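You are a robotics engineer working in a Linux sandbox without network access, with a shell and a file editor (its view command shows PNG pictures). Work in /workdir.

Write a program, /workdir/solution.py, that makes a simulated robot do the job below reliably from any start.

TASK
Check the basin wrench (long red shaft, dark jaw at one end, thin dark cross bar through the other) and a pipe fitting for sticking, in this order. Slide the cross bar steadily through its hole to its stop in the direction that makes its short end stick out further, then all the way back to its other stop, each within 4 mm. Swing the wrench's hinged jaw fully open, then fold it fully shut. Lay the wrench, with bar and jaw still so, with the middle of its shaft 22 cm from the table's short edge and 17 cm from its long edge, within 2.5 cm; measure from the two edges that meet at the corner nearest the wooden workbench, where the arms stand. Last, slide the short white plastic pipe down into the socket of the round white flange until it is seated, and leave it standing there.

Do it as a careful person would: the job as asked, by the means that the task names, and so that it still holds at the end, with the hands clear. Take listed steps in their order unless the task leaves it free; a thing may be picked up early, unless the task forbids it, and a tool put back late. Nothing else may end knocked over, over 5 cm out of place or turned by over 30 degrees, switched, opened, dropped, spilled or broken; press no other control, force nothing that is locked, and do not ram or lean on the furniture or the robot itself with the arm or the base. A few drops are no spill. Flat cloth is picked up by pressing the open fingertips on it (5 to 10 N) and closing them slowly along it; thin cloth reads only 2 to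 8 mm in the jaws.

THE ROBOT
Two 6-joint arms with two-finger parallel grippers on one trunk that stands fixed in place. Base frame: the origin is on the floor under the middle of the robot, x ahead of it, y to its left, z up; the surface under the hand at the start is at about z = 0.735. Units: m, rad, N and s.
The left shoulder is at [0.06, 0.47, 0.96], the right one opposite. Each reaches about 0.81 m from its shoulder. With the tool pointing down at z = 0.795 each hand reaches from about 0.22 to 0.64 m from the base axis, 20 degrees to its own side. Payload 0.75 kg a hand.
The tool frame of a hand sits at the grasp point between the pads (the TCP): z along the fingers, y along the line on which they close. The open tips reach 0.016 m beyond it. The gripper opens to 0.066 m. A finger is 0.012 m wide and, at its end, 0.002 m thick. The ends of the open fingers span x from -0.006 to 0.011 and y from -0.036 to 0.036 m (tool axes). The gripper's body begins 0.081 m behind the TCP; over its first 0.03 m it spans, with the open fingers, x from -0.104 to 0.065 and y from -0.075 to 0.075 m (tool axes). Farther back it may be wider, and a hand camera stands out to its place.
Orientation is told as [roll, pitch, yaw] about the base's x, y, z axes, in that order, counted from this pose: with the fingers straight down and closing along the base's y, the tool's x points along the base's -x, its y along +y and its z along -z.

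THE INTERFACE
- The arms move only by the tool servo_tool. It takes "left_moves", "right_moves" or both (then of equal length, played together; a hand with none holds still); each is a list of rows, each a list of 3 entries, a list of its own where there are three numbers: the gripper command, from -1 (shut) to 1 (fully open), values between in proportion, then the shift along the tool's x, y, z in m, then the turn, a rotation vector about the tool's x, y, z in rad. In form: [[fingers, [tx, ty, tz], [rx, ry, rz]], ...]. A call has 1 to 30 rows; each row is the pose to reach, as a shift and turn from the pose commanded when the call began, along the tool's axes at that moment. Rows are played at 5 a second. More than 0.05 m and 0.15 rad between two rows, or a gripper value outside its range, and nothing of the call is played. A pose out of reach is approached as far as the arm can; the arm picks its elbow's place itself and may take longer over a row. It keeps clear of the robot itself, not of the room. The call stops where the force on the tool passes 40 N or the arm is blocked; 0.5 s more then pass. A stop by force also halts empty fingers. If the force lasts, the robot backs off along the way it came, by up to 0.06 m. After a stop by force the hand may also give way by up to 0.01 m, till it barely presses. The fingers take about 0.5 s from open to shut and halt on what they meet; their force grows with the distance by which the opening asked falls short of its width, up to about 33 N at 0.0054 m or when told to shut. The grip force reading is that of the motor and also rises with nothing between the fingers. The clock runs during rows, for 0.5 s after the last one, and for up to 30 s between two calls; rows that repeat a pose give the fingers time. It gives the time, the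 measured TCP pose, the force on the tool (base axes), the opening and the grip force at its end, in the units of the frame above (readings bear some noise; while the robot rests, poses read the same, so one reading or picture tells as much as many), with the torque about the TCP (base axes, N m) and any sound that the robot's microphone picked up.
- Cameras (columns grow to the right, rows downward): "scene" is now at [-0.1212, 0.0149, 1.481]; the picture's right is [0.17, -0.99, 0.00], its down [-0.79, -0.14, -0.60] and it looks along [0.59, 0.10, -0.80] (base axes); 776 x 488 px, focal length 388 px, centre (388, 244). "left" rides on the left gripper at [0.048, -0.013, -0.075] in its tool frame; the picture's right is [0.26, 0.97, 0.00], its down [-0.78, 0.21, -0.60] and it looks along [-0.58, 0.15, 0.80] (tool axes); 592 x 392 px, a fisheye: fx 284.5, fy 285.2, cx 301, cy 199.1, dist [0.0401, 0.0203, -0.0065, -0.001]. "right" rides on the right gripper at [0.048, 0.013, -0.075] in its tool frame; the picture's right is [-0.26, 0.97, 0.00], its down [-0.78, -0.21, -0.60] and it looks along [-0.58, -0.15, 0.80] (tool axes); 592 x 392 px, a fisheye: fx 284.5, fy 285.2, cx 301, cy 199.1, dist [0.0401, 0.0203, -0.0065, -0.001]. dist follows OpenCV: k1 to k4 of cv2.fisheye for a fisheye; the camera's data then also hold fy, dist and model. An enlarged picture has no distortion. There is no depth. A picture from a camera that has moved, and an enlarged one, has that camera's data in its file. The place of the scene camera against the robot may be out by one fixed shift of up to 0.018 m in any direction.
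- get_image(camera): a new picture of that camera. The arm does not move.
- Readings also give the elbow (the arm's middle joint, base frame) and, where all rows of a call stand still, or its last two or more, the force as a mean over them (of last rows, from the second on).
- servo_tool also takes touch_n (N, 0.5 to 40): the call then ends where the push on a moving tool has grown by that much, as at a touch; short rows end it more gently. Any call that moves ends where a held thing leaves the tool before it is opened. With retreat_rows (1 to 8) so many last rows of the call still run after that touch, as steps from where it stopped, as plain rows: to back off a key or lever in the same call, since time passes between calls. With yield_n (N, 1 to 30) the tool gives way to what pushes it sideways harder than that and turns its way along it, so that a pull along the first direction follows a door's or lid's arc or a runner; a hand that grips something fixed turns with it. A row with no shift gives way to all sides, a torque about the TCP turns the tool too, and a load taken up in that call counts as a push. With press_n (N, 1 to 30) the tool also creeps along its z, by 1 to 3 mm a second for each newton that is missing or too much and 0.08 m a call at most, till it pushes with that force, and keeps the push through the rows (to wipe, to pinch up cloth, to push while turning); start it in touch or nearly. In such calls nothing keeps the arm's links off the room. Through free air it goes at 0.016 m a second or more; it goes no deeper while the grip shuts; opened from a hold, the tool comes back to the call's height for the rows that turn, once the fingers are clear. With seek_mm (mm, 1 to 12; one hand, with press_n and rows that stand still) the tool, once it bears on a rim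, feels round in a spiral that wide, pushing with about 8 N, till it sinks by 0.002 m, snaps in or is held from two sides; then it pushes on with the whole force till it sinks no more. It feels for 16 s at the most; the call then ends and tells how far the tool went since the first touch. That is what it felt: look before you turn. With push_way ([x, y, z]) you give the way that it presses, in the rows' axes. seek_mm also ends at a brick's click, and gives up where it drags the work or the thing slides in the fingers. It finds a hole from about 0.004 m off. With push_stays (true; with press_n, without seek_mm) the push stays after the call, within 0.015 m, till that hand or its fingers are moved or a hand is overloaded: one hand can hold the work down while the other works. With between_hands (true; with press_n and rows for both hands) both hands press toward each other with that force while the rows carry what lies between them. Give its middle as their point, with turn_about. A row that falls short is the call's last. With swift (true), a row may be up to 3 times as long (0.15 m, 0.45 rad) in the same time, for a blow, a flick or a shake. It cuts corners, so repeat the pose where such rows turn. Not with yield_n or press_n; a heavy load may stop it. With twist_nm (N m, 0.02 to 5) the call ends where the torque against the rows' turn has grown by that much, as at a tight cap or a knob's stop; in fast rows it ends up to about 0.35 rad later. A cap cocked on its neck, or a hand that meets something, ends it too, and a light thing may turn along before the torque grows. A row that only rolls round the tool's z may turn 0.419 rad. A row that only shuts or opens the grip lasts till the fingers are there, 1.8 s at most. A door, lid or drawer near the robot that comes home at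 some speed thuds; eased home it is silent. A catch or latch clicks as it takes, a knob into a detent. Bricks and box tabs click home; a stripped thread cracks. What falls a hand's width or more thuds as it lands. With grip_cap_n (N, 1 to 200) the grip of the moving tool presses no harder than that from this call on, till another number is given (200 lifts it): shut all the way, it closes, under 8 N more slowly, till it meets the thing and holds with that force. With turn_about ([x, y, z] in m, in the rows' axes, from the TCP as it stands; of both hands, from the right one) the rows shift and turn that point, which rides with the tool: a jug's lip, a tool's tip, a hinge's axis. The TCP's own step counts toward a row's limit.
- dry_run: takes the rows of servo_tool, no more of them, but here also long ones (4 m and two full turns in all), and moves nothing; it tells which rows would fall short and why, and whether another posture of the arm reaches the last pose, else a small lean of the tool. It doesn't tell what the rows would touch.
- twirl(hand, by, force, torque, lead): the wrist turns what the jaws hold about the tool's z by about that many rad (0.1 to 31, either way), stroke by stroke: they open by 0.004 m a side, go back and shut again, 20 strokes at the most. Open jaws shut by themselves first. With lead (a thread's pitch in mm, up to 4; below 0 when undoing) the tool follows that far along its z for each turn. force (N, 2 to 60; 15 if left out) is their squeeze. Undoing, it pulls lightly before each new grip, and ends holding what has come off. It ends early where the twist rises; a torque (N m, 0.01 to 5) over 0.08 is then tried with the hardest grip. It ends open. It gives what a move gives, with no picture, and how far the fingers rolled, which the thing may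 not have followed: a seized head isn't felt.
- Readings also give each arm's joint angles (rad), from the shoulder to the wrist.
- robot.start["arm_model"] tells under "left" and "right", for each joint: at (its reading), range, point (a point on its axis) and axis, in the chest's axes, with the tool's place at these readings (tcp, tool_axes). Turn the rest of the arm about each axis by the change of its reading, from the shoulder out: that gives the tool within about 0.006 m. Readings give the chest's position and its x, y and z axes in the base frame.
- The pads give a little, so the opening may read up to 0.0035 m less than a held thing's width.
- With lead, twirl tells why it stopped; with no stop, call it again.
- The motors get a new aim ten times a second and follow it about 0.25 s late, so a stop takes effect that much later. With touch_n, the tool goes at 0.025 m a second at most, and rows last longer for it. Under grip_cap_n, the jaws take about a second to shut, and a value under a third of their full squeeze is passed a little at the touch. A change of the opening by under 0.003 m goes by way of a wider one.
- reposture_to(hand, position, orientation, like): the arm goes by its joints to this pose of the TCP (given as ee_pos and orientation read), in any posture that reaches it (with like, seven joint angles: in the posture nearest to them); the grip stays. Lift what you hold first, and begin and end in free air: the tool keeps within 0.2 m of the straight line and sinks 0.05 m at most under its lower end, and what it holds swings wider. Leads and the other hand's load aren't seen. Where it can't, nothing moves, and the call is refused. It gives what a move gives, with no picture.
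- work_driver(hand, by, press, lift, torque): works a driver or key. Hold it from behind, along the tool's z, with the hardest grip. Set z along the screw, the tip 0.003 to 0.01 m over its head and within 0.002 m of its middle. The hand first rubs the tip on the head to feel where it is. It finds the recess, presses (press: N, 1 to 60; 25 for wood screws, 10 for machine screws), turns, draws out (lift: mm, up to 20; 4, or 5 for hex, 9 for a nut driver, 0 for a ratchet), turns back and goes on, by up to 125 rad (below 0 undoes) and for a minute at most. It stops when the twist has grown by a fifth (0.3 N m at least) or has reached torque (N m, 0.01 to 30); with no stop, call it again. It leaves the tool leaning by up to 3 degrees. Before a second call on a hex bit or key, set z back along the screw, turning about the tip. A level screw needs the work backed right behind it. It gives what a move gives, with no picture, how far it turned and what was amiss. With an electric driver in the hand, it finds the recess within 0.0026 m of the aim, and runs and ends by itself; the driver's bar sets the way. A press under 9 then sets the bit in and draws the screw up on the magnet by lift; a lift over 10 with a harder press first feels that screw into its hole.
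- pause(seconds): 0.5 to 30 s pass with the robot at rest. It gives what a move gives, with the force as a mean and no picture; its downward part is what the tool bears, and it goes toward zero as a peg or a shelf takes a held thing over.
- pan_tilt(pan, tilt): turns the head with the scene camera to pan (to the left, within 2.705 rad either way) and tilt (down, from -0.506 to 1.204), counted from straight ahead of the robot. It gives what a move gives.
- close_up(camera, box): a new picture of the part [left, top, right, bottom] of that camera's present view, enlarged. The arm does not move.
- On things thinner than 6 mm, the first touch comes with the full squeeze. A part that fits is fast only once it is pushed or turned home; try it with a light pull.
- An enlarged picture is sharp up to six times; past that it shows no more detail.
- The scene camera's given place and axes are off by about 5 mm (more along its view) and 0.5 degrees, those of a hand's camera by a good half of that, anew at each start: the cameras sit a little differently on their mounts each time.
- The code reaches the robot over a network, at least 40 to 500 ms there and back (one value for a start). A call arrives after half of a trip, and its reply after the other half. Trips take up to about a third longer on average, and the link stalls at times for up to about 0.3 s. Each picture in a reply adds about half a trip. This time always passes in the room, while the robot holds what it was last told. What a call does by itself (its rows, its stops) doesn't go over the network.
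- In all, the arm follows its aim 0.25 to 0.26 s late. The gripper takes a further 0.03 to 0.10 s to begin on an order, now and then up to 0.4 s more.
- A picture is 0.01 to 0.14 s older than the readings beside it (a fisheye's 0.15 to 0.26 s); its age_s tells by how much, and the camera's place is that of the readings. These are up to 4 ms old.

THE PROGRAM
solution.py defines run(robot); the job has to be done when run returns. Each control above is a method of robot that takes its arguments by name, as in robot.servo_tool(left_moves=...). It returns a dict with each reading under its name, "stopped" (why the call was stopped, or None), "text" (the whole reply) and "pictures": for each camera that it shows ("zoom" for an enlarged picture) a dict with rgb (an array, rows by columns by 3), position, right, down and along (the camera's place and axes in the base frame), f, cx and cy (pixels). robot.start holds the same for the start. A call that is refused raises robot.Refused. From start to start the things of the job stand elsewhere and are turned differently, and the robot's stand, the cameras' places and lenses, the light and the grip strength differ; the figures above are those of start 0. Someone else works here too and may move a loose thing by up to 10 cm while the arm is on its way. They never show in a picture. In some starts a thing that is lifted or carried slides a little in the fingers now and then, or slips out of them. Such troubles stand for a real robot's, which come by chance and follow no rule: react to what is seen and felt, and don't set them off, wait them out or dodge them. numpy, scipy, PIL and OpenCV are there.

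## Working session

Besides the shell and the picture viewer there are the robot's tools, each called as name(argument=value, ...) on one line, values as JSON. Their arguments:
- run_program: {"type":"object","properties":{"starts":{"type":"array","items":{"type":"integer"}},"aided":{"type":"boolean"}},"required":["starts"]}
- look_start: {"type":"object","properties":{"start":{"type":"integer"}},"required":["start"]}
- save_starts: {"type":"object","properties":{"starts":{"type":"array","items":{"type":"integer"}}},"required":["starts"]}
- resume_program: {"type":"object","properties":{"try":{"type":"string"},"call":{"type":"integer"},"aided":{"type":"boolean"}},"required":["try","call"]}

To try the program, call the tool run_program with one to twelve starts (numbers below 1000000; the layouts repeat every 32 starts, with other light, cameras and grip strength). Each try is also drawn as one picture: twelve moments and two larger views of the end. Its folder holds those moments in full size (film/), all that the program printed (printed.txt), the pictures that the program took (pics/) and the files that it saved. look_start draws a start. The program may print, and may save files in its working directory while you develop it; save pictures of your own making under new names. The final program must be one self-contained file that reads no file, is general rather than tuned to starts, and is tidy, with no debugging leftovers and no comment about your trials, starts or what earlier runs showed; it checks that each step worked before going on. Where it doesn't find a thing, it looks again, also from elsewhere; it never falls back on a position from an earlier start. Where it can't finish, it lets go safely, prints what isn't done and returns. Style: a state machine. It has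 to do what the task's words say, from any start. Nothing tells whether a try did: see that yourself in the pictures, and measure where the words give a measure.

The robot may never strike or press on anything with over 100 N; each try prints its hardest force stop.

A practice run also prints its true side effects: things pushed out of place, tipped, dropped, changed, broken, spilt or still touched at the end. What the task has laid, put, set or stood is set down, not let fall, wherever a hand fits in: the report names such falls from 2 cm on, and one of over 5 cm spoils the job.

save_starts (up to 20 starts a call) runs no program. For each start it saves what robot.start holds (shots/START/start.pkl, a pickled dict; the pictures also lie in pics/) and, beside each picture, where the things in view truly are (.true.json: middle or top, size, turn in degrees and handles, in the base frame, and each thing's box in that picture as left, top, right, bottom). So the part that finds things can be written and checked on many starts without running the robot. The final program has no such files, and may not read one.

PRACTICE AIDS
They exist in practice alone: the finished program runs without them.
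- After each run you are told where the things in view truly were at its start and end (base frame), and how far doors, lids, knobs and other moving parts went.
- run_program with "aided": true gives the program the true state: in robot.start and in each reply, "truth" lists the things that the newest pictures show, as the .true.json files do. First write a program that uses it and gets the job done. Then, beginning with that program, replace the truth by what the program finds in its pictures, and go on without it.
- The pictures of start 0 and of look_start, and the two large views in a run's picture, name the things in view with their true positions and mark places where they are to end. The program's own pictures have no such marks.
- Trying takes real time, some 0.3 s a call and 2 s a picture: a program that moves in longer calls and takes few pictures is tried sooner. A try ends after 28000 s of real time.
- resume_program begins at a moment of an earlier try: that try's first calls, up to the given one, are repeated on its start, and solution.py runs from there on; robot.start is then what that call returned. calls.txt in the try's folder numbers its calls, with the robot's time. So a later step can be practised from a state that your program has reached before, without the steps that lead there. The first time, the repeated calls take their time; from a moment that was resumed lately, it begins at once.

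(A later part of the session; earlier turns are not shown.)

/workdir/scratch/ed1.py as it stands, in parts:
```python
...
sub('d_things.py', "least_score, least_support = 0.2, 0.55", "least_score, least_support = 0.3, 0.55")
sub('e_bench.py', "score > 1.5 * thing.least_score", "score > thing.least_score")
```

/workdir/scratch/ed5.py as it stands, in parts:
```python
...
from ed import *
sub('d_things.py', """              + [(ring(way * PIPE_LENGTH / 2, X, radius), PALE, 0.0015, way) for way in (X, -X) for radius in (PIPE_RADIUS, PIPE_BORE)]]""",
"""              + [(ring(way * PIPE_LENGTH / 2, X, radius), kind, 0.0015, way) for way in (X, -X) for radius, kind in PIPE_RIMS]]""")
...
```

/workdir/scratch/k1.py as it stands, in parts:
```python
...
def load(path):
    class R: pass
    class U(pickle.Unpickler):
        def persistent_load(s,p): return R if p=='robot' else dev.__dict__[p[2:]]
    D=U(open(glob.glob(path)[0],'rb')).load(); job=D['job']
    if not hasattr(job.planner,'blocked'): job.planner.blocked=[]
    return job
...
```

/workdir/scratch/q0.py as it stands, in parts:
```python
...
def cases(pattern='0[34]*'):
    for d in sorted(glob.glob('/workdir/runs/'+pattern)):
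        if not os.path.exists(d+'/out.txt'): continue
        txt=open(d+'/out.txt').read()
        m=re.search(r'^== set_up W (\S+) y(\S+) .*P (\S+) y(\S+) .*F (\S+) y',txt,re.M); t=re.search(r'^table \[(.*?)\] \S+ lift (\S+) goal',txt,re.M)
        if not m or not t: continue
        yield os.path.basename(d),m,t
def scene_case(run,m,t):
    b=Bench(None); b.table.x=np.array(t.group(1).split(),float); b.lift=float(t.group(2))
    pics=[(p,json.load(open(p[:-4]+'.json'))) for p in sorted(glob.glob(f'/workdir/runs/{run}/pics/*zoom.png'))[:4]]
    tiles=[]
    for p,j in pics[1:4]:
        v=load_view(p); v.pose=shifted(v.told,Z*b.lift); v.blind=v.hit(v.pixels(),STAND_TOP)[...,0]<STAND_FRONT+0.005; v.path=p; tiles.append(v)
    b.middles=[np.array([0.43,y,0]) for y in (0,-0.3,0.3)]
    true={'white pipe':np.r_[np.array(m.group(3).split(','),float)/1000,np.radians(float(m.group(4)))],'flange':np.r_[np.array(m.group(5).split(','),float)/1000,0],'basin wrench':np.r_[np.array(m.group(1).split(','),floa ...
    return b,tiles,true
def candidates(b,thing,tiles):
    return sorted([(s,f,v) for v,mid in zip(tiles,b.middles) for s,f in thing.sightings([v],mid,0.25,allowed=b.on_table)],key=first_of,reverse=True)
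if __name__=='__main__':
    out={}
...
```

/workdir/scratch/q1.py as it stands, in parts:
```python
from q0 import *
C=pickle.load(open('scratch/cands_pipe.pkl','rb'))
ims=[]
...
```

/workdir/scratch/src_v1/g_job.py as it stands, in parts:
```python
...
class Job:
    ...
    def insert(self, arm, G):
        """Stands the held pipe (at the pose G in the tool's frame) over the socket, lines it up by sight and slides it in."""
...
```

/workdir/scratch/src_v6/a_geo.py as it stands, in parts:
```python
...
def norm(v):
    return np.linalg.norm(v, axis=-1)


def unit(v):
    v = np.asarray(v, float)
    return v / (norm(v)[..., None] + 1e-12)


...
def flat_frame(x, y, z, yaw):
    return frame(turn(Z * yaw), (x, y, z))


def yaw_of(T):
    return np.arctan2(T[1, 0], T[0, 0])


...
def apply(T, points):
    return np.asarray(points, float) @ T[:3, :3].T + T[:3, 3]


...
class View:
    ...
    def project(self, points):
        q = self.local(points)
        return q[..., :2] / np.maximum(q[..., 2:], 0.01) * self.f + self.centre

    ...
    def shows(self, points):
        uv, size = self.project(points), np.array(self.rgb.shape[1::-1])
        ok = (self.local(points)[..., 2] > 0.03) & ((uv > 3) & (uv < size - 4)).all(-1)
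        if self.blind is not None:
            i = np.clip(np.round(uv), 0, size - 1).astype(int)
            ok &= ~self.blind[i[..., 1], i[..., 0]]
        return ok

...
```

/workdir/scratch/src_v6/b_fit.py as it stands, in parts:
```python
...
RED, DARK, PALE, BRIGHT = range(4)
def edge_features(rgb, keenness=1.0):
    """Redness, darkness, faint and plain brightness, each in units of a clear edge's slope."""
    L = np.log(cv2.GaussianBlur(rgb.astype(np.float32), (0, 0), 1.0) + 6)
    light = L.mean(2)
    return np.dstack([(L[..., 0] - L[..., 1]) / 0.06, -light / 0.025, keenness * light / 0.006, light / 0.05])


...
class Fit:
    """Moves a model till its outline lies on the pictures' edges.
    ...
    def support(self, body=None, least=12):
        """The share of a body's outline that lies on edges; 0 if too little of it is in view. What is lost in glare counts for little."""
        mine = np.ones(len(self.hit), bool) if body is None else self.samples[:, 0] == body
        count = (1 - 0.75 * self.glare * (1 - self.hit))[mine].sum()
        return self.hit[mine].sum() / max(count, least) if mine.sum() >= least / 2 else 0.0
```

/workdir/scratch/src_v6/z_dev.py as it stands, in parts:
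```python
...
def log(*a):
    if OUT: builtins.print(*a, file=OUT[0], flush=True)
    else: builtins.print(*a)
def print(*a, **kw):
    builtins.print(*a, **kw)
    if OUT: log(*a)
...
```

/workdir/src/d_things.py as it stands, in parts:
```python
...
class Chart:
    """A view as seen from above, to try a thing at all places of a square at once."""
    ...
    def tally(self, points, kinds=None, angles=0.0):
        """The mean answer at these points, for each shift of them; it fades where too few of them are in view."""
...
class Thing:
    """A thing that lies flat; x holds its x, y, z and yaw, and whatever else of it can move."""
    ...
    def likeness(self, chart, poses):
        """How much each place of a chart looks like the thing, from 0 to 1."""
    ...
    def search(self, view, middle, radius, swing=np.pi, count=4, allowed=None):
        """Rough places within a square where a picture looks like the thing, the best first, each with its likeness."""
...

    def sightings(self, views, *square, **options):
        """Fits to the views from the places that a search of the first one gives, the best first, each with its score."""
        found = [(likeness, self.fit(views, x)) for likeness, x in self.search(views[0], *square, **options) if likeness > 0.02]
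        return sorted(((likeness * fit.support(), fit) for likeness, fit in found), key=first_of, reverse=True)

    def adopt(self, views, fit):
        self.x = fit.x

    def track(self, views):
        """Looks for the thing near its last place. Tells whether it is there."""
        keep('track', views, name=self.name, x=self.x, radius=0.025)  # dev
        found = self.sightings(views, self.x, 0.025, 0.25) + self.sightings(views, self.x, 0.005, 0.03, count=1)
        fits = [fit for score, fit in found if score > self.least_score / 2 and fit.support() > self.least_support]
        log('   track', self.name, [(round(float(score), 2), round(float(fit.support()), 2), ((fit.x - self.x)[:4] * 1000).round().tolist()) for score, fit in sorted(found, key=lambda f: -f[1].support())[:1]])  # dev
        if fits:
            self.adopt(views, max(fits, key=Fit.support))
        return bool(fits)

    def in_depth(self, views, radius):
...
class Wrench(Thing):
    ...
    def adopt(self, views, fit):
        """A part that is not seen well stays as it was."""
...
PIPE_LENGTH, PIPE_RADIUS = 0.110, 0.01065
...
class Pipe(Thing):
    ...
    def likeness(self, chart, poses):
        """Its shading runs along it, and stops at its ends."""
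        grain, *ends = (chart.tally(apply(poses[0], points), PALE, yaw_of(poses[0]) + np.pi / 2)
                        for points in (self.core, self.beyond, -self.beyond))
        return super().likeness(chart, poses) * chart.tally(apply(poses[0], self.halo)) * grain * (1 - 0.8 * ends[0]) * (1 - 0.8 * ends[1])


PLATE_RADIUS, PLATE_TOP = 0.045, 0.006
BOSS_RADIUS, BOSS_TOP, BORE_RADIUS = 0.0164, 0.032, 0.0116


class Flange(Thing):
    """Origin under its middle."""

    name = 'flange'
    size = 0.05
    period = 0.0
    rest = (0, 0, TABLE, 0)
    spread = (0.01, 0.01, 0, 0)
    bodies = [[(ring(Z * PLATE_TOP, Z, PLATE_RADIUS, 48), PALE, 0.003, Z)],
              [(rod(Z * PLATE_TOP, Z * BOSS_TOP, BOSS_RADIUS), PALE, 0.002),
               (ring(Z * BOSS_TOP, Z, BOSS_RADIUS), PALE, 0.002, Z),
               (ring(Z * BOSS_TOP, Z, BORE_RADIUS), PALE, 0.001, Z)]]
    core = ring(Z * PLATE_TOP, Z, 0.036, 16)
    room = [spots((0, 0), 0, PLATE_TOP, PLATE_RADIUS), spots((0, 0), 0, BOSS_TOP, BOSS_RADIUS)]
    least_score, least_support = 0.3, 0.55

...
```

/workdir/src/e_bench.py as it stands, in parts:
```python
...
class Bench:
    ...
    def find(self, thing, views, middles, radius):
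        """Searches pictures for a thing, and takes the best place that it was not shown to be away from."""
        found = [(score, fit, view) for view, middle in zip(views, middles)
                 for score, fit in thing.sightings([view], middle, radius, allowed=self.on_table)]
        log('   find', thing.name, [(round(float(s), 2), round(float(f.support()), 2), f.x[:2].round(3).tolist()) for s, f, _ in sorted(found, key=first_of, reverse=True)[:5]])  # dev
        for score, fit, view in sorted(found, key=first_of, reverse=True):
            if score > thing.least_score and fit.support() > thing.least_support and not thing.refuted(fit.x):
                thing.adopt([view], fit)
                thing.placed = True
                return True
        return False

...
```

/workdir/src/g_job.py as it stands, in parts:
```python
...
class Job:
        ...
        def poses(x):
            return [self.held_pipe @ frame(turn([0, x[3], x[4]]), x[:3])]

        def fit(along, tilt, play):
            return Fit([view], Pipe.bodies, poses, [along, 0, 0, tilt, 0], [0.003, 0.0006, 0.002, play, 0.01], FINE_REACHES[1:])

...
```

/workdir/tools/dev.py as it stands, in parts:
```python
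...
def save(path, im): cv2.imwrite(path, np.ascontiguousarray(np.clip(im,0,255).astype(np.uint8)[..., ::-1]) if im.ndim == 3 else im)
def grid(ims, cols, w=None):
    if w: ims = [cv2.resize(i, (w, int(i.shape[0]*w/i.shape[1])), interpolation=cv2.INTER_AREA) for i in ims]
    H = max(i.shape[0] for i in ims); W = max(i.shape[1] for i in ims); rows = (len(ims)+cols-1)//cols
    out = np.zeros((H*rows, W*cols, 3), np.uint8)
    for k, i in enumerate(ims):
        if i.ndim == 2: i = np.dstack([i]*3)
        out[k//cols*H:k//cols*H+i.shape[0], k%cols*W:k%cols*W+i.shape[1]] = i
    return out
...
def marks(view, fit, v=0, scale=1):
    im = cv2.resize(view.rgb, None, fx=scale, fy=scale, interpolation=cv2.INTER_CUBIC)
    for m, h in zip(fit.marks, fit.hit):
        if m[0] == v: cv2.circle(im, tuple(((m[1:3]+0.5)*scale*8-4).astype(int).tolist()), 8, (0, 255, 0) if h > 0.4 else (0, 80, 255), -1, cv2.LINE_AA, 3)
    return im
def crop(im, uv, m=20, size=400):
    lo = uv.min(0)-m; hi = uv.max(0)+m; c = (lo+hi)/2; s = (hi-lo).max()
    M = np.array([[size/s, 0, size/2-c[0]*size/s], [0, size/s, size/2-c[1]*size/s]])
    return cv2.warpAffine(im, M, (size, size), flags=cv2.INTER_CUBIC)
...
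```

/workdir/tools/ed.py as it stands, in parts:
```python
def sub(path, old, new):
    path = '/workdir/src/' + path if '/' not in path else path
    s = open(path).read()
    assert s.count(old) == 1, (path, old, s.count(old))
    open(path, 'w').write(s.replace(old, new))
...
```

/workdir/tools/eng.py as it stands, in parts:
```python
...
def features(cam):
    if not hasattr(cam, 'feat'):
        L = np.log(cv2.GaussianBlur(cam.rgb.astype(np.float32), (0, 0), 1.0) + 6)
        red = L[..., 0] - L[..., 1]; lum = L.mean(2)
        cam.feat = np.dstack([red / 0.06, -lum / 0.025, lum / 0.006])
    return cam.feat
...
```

View /workdir/scratch/o.png

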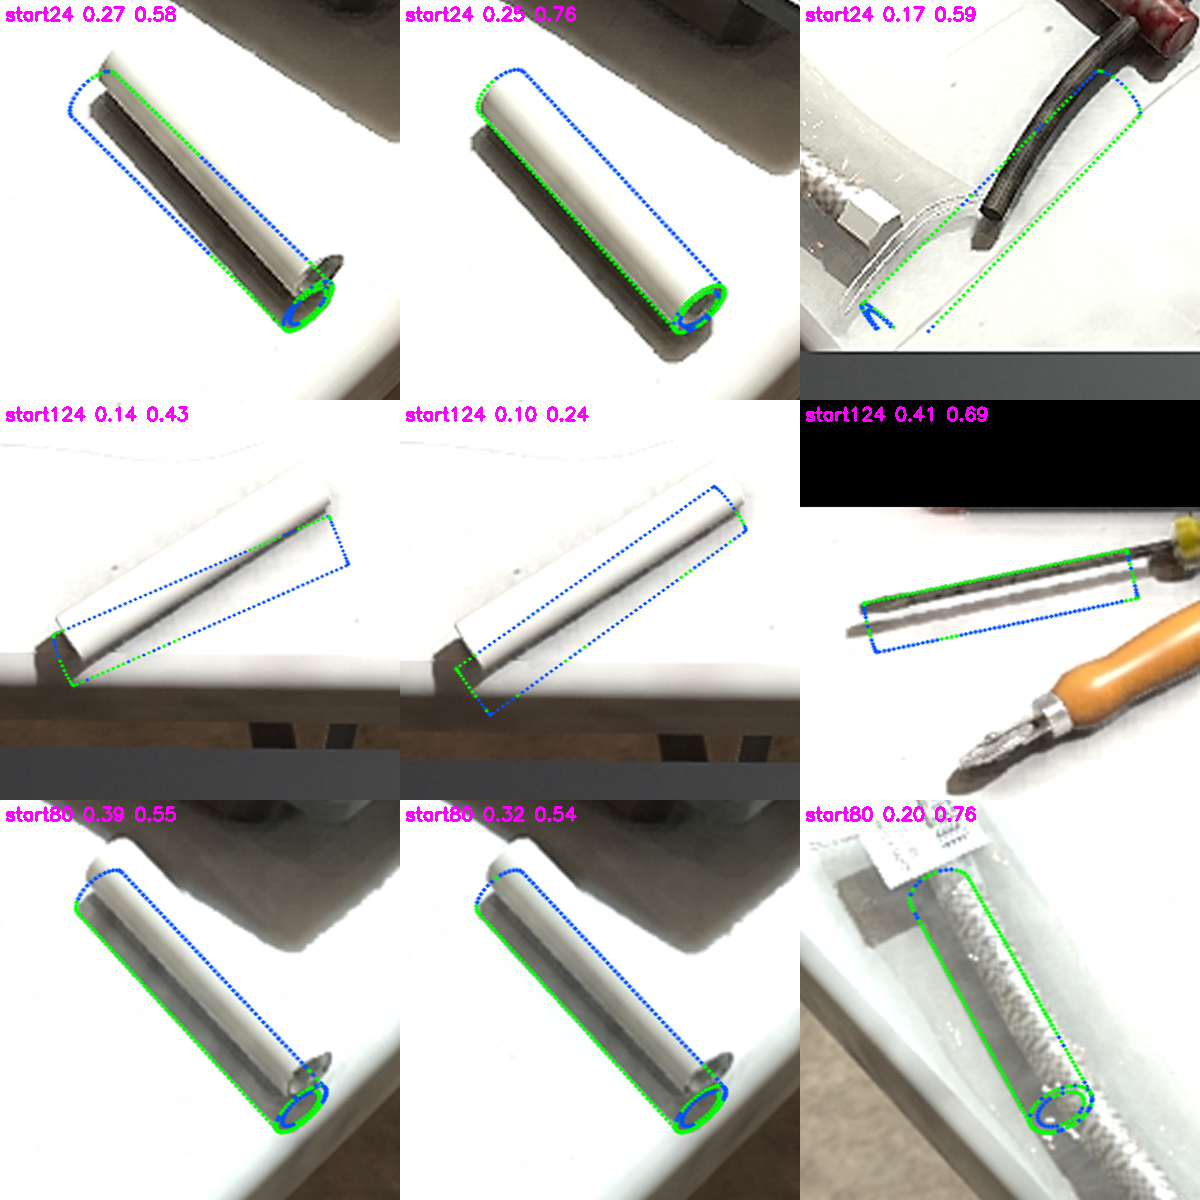

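```bash
cd /workdir; cat > scratch/q2.py <<'E'
from q0 import *
C=pickle.load(open('scratch/cands_pipe.pkl','rb'))
def profile(view,x):
    T=flat_frame(*x[:4]); across=unit(np.cross(T[:3,0],view.eye-T[:3,3])); s=np.linspace(-0.8,0.8,17)
    points=apply(T,X*np.linspace(-0.045,0.045,13)[:,None])[:,None]+across*s[:,None]*PIPE_RADIUS
    uv=view.project(points).astype(np.float32)
    if view.features is None: view.features=edge_features(view.rgb)
    light=cv2.remap(view.features,uv[...,0],uv[...,1],cv2.INTER_LINEAR,borderMode=cv2.BORDER_REPLICATE)[...,BRIGHT][view.shows(points).all(1)]*0.05
    return s,light-np.log(view.white.mean()+6)
def measures(view,x):
    s,L=profile(view,x)
    if len(L)<2: return np.full(4,np.nan)
    B=np.vander(s,3); res=L-(B@np.linalg.lstsq(B,L.T,rcond=None)[0]).T
    B=np.vander(s,4); res3=L-(B@np.linalg.lstsq(B,L.T,rcond=None)[0]).T
    return np.array([np.median(res.std(1)),np.median(res3.std(1)),np.median(np.abs(np.diff(L,axis=1)).max(1)),np.median(L[:,4:13].min(1))])
if __name__=='__main__':
  np.set_printoptions(precision=3)
  for run,m,t in cases():
    b,tiles,true=scene_case(run,m,t); th=b.pipe
    good=sorted([c for c in C[run] if norm(c[1][:2]-true[th.name][:2])<0.035],key=lambda c:-c[2])[:1]
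    bad=[c for c in C[run] if norm(c[1][:2]-true[th.name][:2])>0.06 and c[2]>0.55][:1]
    s,x,sup,k=good[0]
    side=[measures(tiles[k],np.r_[apply(flat_frame(*x[:4]),Y*d),x[3]]) for d in (-0.011,0.011)]
    print(run[4:].ljust(9),'%.2f'%sup,measures(tiles[k],x),'side',side[0][[0,3]],side[1][[0,3]],'bad',[measures(tiles[c[3]],c[1]) for c in bad][:1] and measures(tiles[bad[0][3]],bad[0][1]))
E
python3 scratch/q2.py
```

```text
start10   0.77 [ 0.018  0.018  0.084 -0.16 ] side [ 0.189 -1.057] [ 0.014 -0.19 ] bad []
start13   0.89 [ 0.042  0.022  0.119 -0.575] side [ 0.03  -0.038] [ 0.213 -1.791] bad [ 0.032  0.026  0.137 -0.848]
start16   0.75 [ 0.035  0.022  0.132 -0.621] side [ 0.026 -0.082] [ 0.181 -1.483] bad []
start24   0.76 [ 0.035  0.029  0.102 -0.394] side [ 0.004 -0.002] [ 0.231 -1.653] bad [ 0.203  0.134  0.384 -1.185]
start31   0.80 [ 0.009  0.008  0.09  -0.101] side [ 0.174 -0.89 ] [ 0.012 -0.104] bad [ 0.234  0.173  0.413 -1.398]
start37   0.94 [ 0.031  0.021  0.084 -0.668] side [ 0.037 -0.243] [ 0.253 -1.989] bad []
start4    0.93 [ 0.055  0.023  0.128 -0.744] side [ 0.041 -0.072] [ 0.21  -1.915] bad []
start8    0.79 [ 0.017  0.014  0.128 -0.129] side [ 0.202 -1.167] [ 0.099 -0.904] bad []
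start11   0.85 [ 0.025  0.024  0.155 -0.201] side [ 0.017 -0.144] [ 0.199 -1.254] bad [ 0.08   0.065  0.168 -0.406]
start12   0.80 [ 0.058  0.023  0.13  -0.751] side [ 0.046 -0.074] [ 0.119 -1.565] bad []
start13   0.89 [ 0.042  0.023  0.119 -0.575] side [ 0.03  -0.037] [ 0.213 -1.791] bad [ 0.032  0.026  0.137 -0.848]
start15   0.94 [ 0.045  0.045  0.212 -0.644] side [ 0.084 -1.445] [ 0.043 -0.125] bad []
start17   0.87 [ 0.054  0.034  0.158 -0.715] side [ 0.204 -1.981] [ 0.036 -0.058] bad [ 0.02   0.009  0.102 -0.114]
start4    0.95 [ 0.057  0.024  0.126 -0.733] side [ 0.041 -0.077] [ 0.217 -1.924] bad []
start19   0.98 [ 0.064  0.026  0.14  -0.793] side [ 0.044 -0.075] [ 0.201 -1.894] bad [ 0.111  0.071  0.52  -0.192]
start20   0.83 [ 0.023  0.018  0.153 -0.288] side [ 0.195 -1.331] [ 0.022 -0.102] bad []
start21   0.87 [ 0.016  0.015  0.124 -0.398] side [ 0.216 -1.493] [ 0.033 -0.087] bad [ 0.009  0.007  0.025 -0.629]
start23   0.71 [ 0.089  0.083  0.381 -0.829] side [ 0.266 -1.58 ] [ 0.018 -0.135] bad [ 0.012  0.01   0.031 -0.256]
start26   0.76 [ 0.007  0.006  0.079 -0.094] side [ 0.019 -0.139] [ 0.179 -0.927] bad []
start27   0.77 [ 0.046  0.019  0.112 -0.666] side [ 0.036 -0.017] [ 0.227 -1.897] bad []
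start29   0.86 [ 0.025  0.025  0.139 -0.167] side [ 0.017 -0.156] [ 0.203 -1.104] bad []
start30   0.86 [ 0.017  0.014  0.129 -0.247] side [ 0.023 -0.095] [ 0.287 -1.641] bad []
start64   0.72 [ 0.043  0.031  0.205 -0.226] side [ 0.163 -0.887] [ 0.032 -0.151] bad []
start65   0.88 [ 0.058  0.03   0.148 -0.737] side [ 0.075 -1.383] [ 0.031 -0.043] bad []
start69   0.88 [ 0.031  0.018  0.081 -0.708] side [ 0.03  -0.247] [ 0.213 -1.871] bad []
start70   0.91 [ 0.054  0.021  0.122 -0.732] side [ 0.041 -0.042] [ 0.208 -1.922] bad []
start72   0.77 [ 0.016  0.015  0.111 -0.118] side [ 0.187 -1.123] [ 0.095 -0.903] bad [ 0.088  0.064  0.17  -0.73 ]
start73   0.77 [ 0.035  0.029  0.175 -0.204] side [ 0.146 -0.746] [ 0.025 -0.148] bad []
start74   0.75 [ 0.018  0.018  0.085 -0.16 ] side [ 0.203 -1.083] [ 0.015 -0.181] bad [ 0.031  0.025  0.132 -0.886]
start76   0.80 [ 0.059  0.028  0.138 -0.745] side [ 0.04  -0.083] [ 0.146 -1.628] bad []
start77   0.87 [ 0.04   0.02   0.112 -0.561] side [ 0.029 -0.024] [ 0.208 -1.756] bad []
start78   0.79 [ 0.213  0.08   0.353 -1.305] side [ 0.118 -0.748] [ 0.027 -0.237] bad [ 0.084  0.061  0.171 -0.703]
start89   0.98 [ 0.058  0.022  0.124 -0.779] side [ 0.042 -0.074] [ 0.217 -1.912] bad [ 0.05   0.037  0.275 -0.165]
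start92   0.92 [ 0.056  0.024  0.231 -0.162] side [ 0.152 -0.897] [ 0.024 -0.118] bad [ 0.175  0.153  0.31  -0.613]
start101  0.94 [ 0.033  0.018  0.076 -0.662] side [ 0.034 -0.214] [ 0.239 -1.938] bad []
start124  0.32 [ 0.169  0.124  0.278 -0.853] side [ 0.013 -0.111] [ 0.122 -0.413] bad [ 0.186  0.157  0.327 -0.539]
start133  0.94 [ 0.033  0.017  0.072 -0.694] side [ 0.035 -0.284] [ 0.193 -1.752] bad []
start156  0.93 [ 0.061  0.026  0.254 -0.16 ] side [ 0.164 -0.947] [ 0.025 -0.123] bad [ 0.192  0.164  0.329 -0.651]
start79   0.96 [ 0.051  0.049  0.215 -0.693] side [ 0.142 -1.889] [ 0.043 -0.122] bad []
start80   0.66 [ 0.085  0.072  0.253 -1.011] side [ 0.043 -0.583] [ 0.078 -0.54 ] bad [ 0.032  0.023  0.111 -0.718]
start88   0.78 [ 0.037  0.017  0.101 -0.541] side [ 0.031 -0.015] [ 0.113 -1.305] bad []
start92   0.92 [ 0.056  0.022  0.232 -0.157] side [ 0.153 -0.875] [ 0.024 -0.123] bad [ 0.004  0.003  0.013 -0.749]
start95   0.74 [ 0.014  0.013  0.094 -0.105] side [ 0.17  -0.891] [ 0.011 -0.106] bad [ 0.193  0.167  0.403 -1.111]
```

```bash
cd /workdir; cat > scratch/q3.py <<'E'
from q0 import *
from q2 import measures
ims=[]
for run,m,t in cases():
    if run not in sys.argv[1:]: continue
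    b,tiles,true=scene_case(run,m,t); th=b.pipe
    fl=[f for s,f,v in candidates(b,b.flange,tiles) if norm(f.x[:2]-true['flange'][:2])<0.035][0]
    x=true['white pipe'].copy(); x[:2]+=fl.x[:2]-true['flange'][:2]; x[2]=th.x[2]
    v=max(tiles,key=lambda v:-norm(v.project(x[:3])-[388,244]))
    for reaches in (None,(0.003,0.002,0.001)):
        f=th.fit([v],x,reaches)
        im=crop(marks(v,f,scale=2),f.marks[:,1:3]*2,50,400); cv2.putText(im,'%s %.2f %.3f'%(run[4:],f.support(),measures(v,f.x)[1]),(5,20),0,0.6,(255,0,255),2); ims.append(im)
    chart=Chart(v,th,f.x,0.03); poses=th.poses(f.x); L=th.likeness(chart,poses); n=chart.n
    side=np.round(poses[0][:2,1]*np.arange(-8,9)[:,None]).astype(int)
    print(run,'across',L[n+side[:,1],n+side[:,0]].round(2),'max',L.max().round(2))
    for nm,val in (('edges*paint',Thing.likeness(th,chart,poses)),('halo',chart.tally(apply(poses[0],th.halo))),('grain',chart.tally(apply(poses[0],th.core),PALE,yaw_of(poses[0])+np.pi/2))):
        print('    ',nm,val[n+side[:,1],n+side[:,0]].round(2))
    ims.append(cv2.resize(cv2.applyColorMap((L*500).clip(0,255).astype(np.uint8),cv2.COLORMAP_JET)[::-1,:,::-1],(400,400),interpolation=cv2.INTER_NEAREST))
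save('scratch/o.png',grid(ims,3))
E
python3 scratch/q3.py 046_start124 046_start80 032_start24
```

```text
032_start24 across [0.24 0.22 0.31 0.31 0.21 0.21 0.24 0.42 0.33 0.22 0.19 0.11 0.11 0.08 0.07 0.02 0.  ] max 0.42
     edges*paint [0.27 0.25 0.33 0.33 0.24 0.24 0.25 0.43 0.42 0.39 0.37 0.31 0.31 0.27 0.25 0.25 0.18]
     halo [1.   1.   1.   1.   1.   1.   1.   1.   1.   0.88 0.81 0.82 0.82 0.99 0.92 0.8  0.78]
     grain [0.91 0.89 0.93 0.94 0.9  0.9  0.96 0.96 0.78 0.65 0.63 0.43 0.43 0.32 0.3  0.1  0.01]
046_start124 across [0.35 0.31 0.29 0.3  0.27 0.25 0.25 0.25 0.19 0.18 0.18 0.14 0.06 0.04 0.03 0.01 0.01] max 0.4
     edges*paint [0.5  0.44 0.4  0.4  0.42 0.43 0.52 0.52 0.52 0.51 0.51 0.48 0.29 0.2  0.12 0.05 0.05]
     halo [0.92 0.93 0.94 0.94 0.96 0.96 0.96 0.96 0.98 1.   1.   1.   1.   1.   1.   1.   1.  ]
     grain [0.89 0.9  0.9  0.88 0.82 0.71 0.57 0.57 0.45 0.41 0.41 0.35 0.21 0.22 0.26 0.24 0.25]
046_start80 across [0.01 0.02 0.08 0.09 0.1  0.1  0.17 0.2  0.22 0.35 0.26 0.21 0.21 0.36 0.35 0.35 0.39] max 0.55
     edges*paint [0.12 0.18 0.33 0.33 0.38 0.38 0.42 0.44 0.49 0.52 0.37 0.34 0.34 0.48 0.46 0.49 0.49]
     halo [0.91 0.91 0.93 0.93 0.94 0.94 0.96 0.96 0.97 0.98 0.98 0.99 0.99 0.99 0.99 1.   1.  ]
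     grain [0.22 0.19 0.44 0.49 0.44 0.44 0.65 0.7  0.66 0.9  0.94 0.78 0.78 0.92 0.92 0.77 0.87]
```

View /workdir/scratch/o.png

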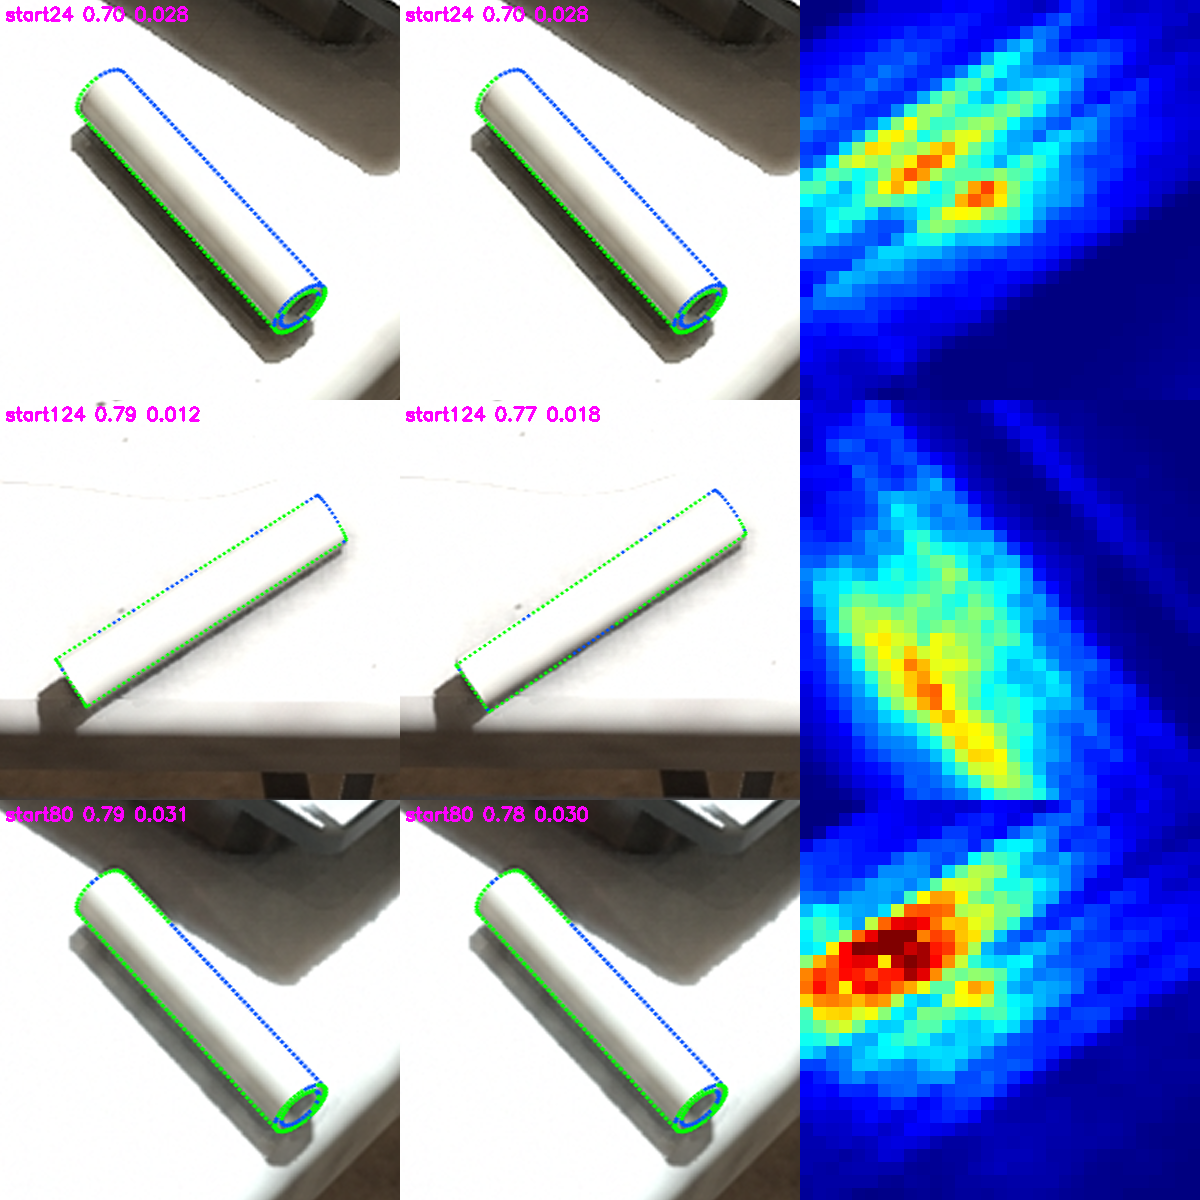

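```bash
cd /workdir; python3 - <<'E'
import sys; sys.path.insert(0,'tools')
from ed import *
sub('d_things.py','''    def sightings(self, views, *square, **options):
        """Fits to the views from the places that a search of the first one gives, the best first, each with its score."""
        found = [(likeness, self.fit(views, x)) for likeness, x in self.search(views[0], *square, **options) if likeness > 0.02]
        return sorted(((likeness * fit.support(), fit) for likeness, fit in found), key=first_of, reverse=True)
''','''    def merit(self, view, fit):
        return fit.support()

    def sightings(self, views, *square, **options):
        """Fits to the views from the places that a search of the first one gives, the best first, each with its score."""
        found = [(likeness, self.fit(views, x)) for likeness, x in self.search(views[0], *square, **options) if likeness > 0.02]
        return sorted(((likeness * self.merit(views[0], fit), fit) for likeness, fit in found), key=first_of, reverse=True)
''')
sub('d_things.py','''        fits = [fit for score, fit in found if score > self.least_score / 2 and fit.support() > self.least_support]
''','''        fits = [(self.merit(views[0], fit), fit) for score, fit in found if score > self.least_score / 2]
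        merit, fit = max(fits, key=first_of, default=(0, None))
''')
sub('d_things.py','''        if fits:
            self.adopt(views, max(fits, key=Fit.support))
        return bool(fits)
''','''        if merit > self.least_support:
            self.adopt(views, fit)
        return merit > self.least_support
''')
sub('e_bench.py','''fit.support() > thing.least_support and not thing.refuted''','''thing.merit(view, fit) > thing.least_support and not thing.refuted''')
sub('d_things.py','''* grain * (1 - 0.8 * ends[0]) * (1 - 0.8 * ends[1])
''','''* grain * (1 - 0.8 * ends[0]) * (1 - 0.8 * ends[1])

    def fit(self, views, guess):
        """The best fit from here and from half a width to each side, for its shadow may pass for a part of it."""
        def best(guess, shifts):
            starts = [np.r_[apply(flat_frame(*guess), shift), guess[3]] for shift in shifts]
            return max((Thing.fit(self, views, x) for x in starts), key=lambda fit: self.merit(views[0], fit))

        return best(best(guess, np.outer([0, -0.011, 0.011], Y)).x, np.outer([0, -0.011, 0.011], X))

    def merit(self, view, fit):
        """Its shading runs smoothly round it; a shadow or another thing within the outline makes a step."""
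        T, s = flat_frame(*fit.x), np.linspace(-0.8, 0.8, 17)
        across = unit(np.cross(T[:3, 0], view.eye - T[:3, 3])) * PIPE_RADIUS
        points = apply(T, np.outer(np.linspace(-0.045, 0.045, 13), X))[:, None] + np.outer(s, across)
        uv, whole = view.project(points).astype(np.float32), view.shows(points).all(1)
        if whole.sum() < 3:
            return 0.0
        light = cv2.remap(view.features[..., BRIGHT], uv[..., 0], uv[..., 1], cv2.INTER_LINEAR)[whole]
        roughness = np.median(np.polyfit(s, light.T, 3, full=True)[1]) / len(s)
        return fit.support() / (1 + (roughness / 1.8) ** 2)
''')
E
cat > scratch/q4.py <<'E'
from q0 import *
for run,m,t in cases(sys.argv[1] if len(sys.argv)>1 else '0[34]*'):
    b,tiles,true=scene_case(run,m,t); th=b.pipe
    fl=b.flange.sightings([max(tiles,key=lambda v:-norm(v.project(true['flange'][:3])-[388,244]))],true['flange'],0.03)[0][1]
    x=true['white pipe'].copy(); x[:2]+=fl.x[:2]-true['flange'][:2]
    t0=time.time(); C=[(s,f,th.merit(v,f)) for s,f,v in candidates(b,th,tiles)]; t0=time.time()-t0
    good=[c for c in C if norm(c[1].x[:2]-x[:2])<0.035]; bad=[c for c in C if norm(c[1].x[:2]-x[:2])>0.035 and c[2]>0.5]
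    fm=lambda l: ' '.join('%.2f/%.2f/%dmm'%(s,m,norm(f.x[:2]-x[:2])*1000) for s,f,m in l[:3])
    print(run[4:].ljust(9),'%.1fs'%t0,'true',fm(good),'| false',fm(bad),'<<<<' if not good or (bad and bad[0][0]>0.7*good[0][0]) or norm(good[0][1].x[:2]-x[:2])>0.006 else '',flush=True)
E
(python3 scratch/q4.py '03*' ; python3 scratch/q4.py '044*') > scratch/a.txt & python3 scratch/q4.py '04[56]*' > scratch/b.txt; wait; cat scratch/a.txt scratch/b.txt
```

```text
start10   5.6s true 0.26/0.74/0mm 0.25/0.73/0mm 0.22/0.73/0mm | false 0.15/0.63/577mm 
start13   5.3s true 0.54/0.88/1mm 0.54/0.84/1mm 0.42/0.84/1mm | false 0.19/0.78/405mm 0.13/0.58/393mm 
start16   5.4s true 0.28/0.74/1mm 0.26/0.60/8mm 0.17/0.59/9mm | false 0.14/0.57/362mm 
start24   5.2s true 0.34/0.73/0mm 0.28/0.69/1mm 0.24/0.73/0mm | false 0.17/0.62/560mm 0.15/0.58/328mm 0.15/0.56/328mm 
start31   5.4s true 0.42/0.81/0mm 0.39/0.80/0mm 0.39/0.79/0mm | false 0.14/0.58/482mm 
start37   5.3s true 0.40/0.93/1mm 0.32/0.93/1mm | false  
start4    6.1s true 0.66/0.90/1mm 0.52/0.91/1mm 0.38/0.91/1mm | false  
start8    6.3s true 0.31/0.80/1mm 0.30/0.79/1mm 0.30/0.79/1mm | false 0.15/0.56/407mm 0.14/0.54/629mm 
start11   6.9s true 0.40/0.84/0mm 0.34/0.84/0mm 0.33/0.81/0mm | false 0.13/0.52/248mm 
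start12   6.4s true 0.41/0.75/0mm 0.33/0.79/0mm 0.25/0.75/0mm | false  
start13   7.1s true 0.54/0.84/1mm 0.54/0.88/1mm 0.42/0.84/1mm | false 0.19/0.78/405mm 0.13/0.58/393mm 0.12/0.51/331mm 
start15   6.7s true 0.31/0.72/4mm 0.31/0.79/1mm 0.26/0.78/1mm | false 0.15/0.63/578mm 0.13/0.53/224mm 
start17   5.4s true 0.35/0.81/0mm 0.29/0.81/0mm 0.28/0.79/0mm | false 0.15/0.64/432mm 0.14/0.59/579mm 
start4    5.3s true 0.69/0.93/1mm 0.52/0.89/1mm 0.41/0.93/1mm | false  
start19   5.2s true 0.63/0.96/0mm 0.52/0.96/0mm 0.44/0.96/0mm | false 0.13/0.53/38mm 0.12/0.50/178mm 
start20   5.5s true 0.47/0.87/0mm 0.44/0.82/1mm 0.36/0.82/1mm | false 0.15/0.61/291mm 0.14/0.65/282mm 
start21   5.3s true 0.50/0.86/0mm 0.49/0.87/0mm 0.47/0.86/0mm | false 0.18/0.51/43mm 0.16/0.63/522mm 
start23   5.2s true 0.43/0.80/1mm 0.41/0.66/5mm 0.40/0.78/1mm | false 0.15/0.62/299mm 0.13/0.52/327mm 
start26   5.2s true 0.40/0.77/1mm 0.39/0.81/0mm 0.36/0.81/0mm | false 0.17/0.70/531mm 0.14/0.56/263mm 
start27   5.7s true 0.43/0.77/2mm 0.36/0.74/2mm 0.35/0.78/2mm | false 0.15/0.58/357mm 0.12/0.51/397mm 
start29   5.3s true 0.40/0.84/1mm 0.38/0.79/0mm 0.37/0.84/1mm | false  
start30   5.6s true 0.48/0.86/0mm 0.47/0.84/0mm 0.46/0.86/0mm | false 0.12/0.51/406mm 
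start64   5.6s true 0.39/0.74/0mm 0.36/0.74/0mm 0.32/0.74/0mm | false 0.16/0.59/490mm 0.15/0.59/493mm 0.13/0.53/265mm 
start65   5.1s true 0.50/0.84/0mm 0.47/0.85/0mm 0.41/0.84/0mm | false 0.17/0.57/284mm 0.14/0.53/297mm 
start69   4.8s true 0.34/0.88/1mm | false  
start70   5.4s true 0.55/0.90/0mm 0.46/0.87/0mm 0.43/0.90/0mm | false 0.14/0.55/301mm 
start72   5.5s true 0.29/0.76/3mm 0.28/0.72/3mm 0.26/0.76/3mm | false 0.16/0.59/405mm 0.15/0.59/622mm 0.13/0.58/324mm 
start73   5.7s true 0.37/0.79/0mm 0.30/0.70/2mm 0.28/0.79/0mm | false 0.14/0.60/551mm 0.14/0.57/274mm 
start74   5.9s true 0.25/0.73/1mm 0.23/0.73/1mm 0.20/0.74/1mm | false 0.17/0.72/181mm 0.17/0.75/378mm 0.16/0.66/535mm 
start76   5.9s true 0.43/0.78/0mm 0.32/0.78/0mm 0.30/0.78/0mm | false 0.16/0.56/248mm 0.15/0.52/246mm 
start77   6.3s true 0.55/0.86/0mm 0.51/0.83/0mm 0.44/0.87/0mm | false  
start78   6.6s true 0.38/0.74/0mm 0.34/0.70/1mm 0.25/0.75/0mm | false 0.14/0.54/247mm 0.14/0.59/180mm 0.12/0.51/404mm 
start89   6.4s true 0.63/0.97/0mm 0.56/0.96/0mm 0.50/0.96/0mm | false 0.21/0.81/223mm 0.14/0.59/518mm 
start92   6.5s true 0.47/0.91/4mm 0.43/0.91/4mm 0.42/0.91/4mm | false 0.12/0.72/654mm 0.12/0.70/651mm 0.12/0.64/611mm 
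start101  5.0s true 0.41/0.93/1mm 0.32/0.93/1mm | false  
start124  5.1s true 0.35/0.79/2mm 0.33/0.79/2mm | false 0.17/0.67/597mm 0.17/0.65/614mm 0.16/0.65/614mm 
start133  5.0s true 0.39/0.94/1mm 0.34/0.94/1mm | false  
start156  5.3s true 0.50/0.91/2mm 0.45/0.91/2mm | false 0.15/0.74/649mm 0.15/0.72/650mm 0.12/0.62/616mm 
start79   5.4s true 0.28/0.75/0mm 0.25/0.73/0mm 0.22/0.76/0mm | false 0.15/0.60/576mm 0.14/0.51/233mm 0.14/0.51/226mm 
start80   5.4s true 0.45/0.76/1mm 0.32/0.55/9mm 0.30/0.72/1mm | false 0.20/0.75/463mm 
start88   5.4s true 0.45/0.78/1mm 0.43/0.72/1mm 0.38/0.68/0mm | false 0.15/0.54/330mm 0.14/0.61/321mm 
start92   5.3s true 0.50/0.91/4mm 0.46/0.90/4mm 0.41/0.91/4mm | false 0.12/0.72/663mm 0.12/0.67/636mm 0.12/0.62/628mm 
start95   5.7s true 0.41/0.79/1mm 0.37/0.73/1mm 0.36/0.79/1mm | false 0.16/0.56/311mm 
```

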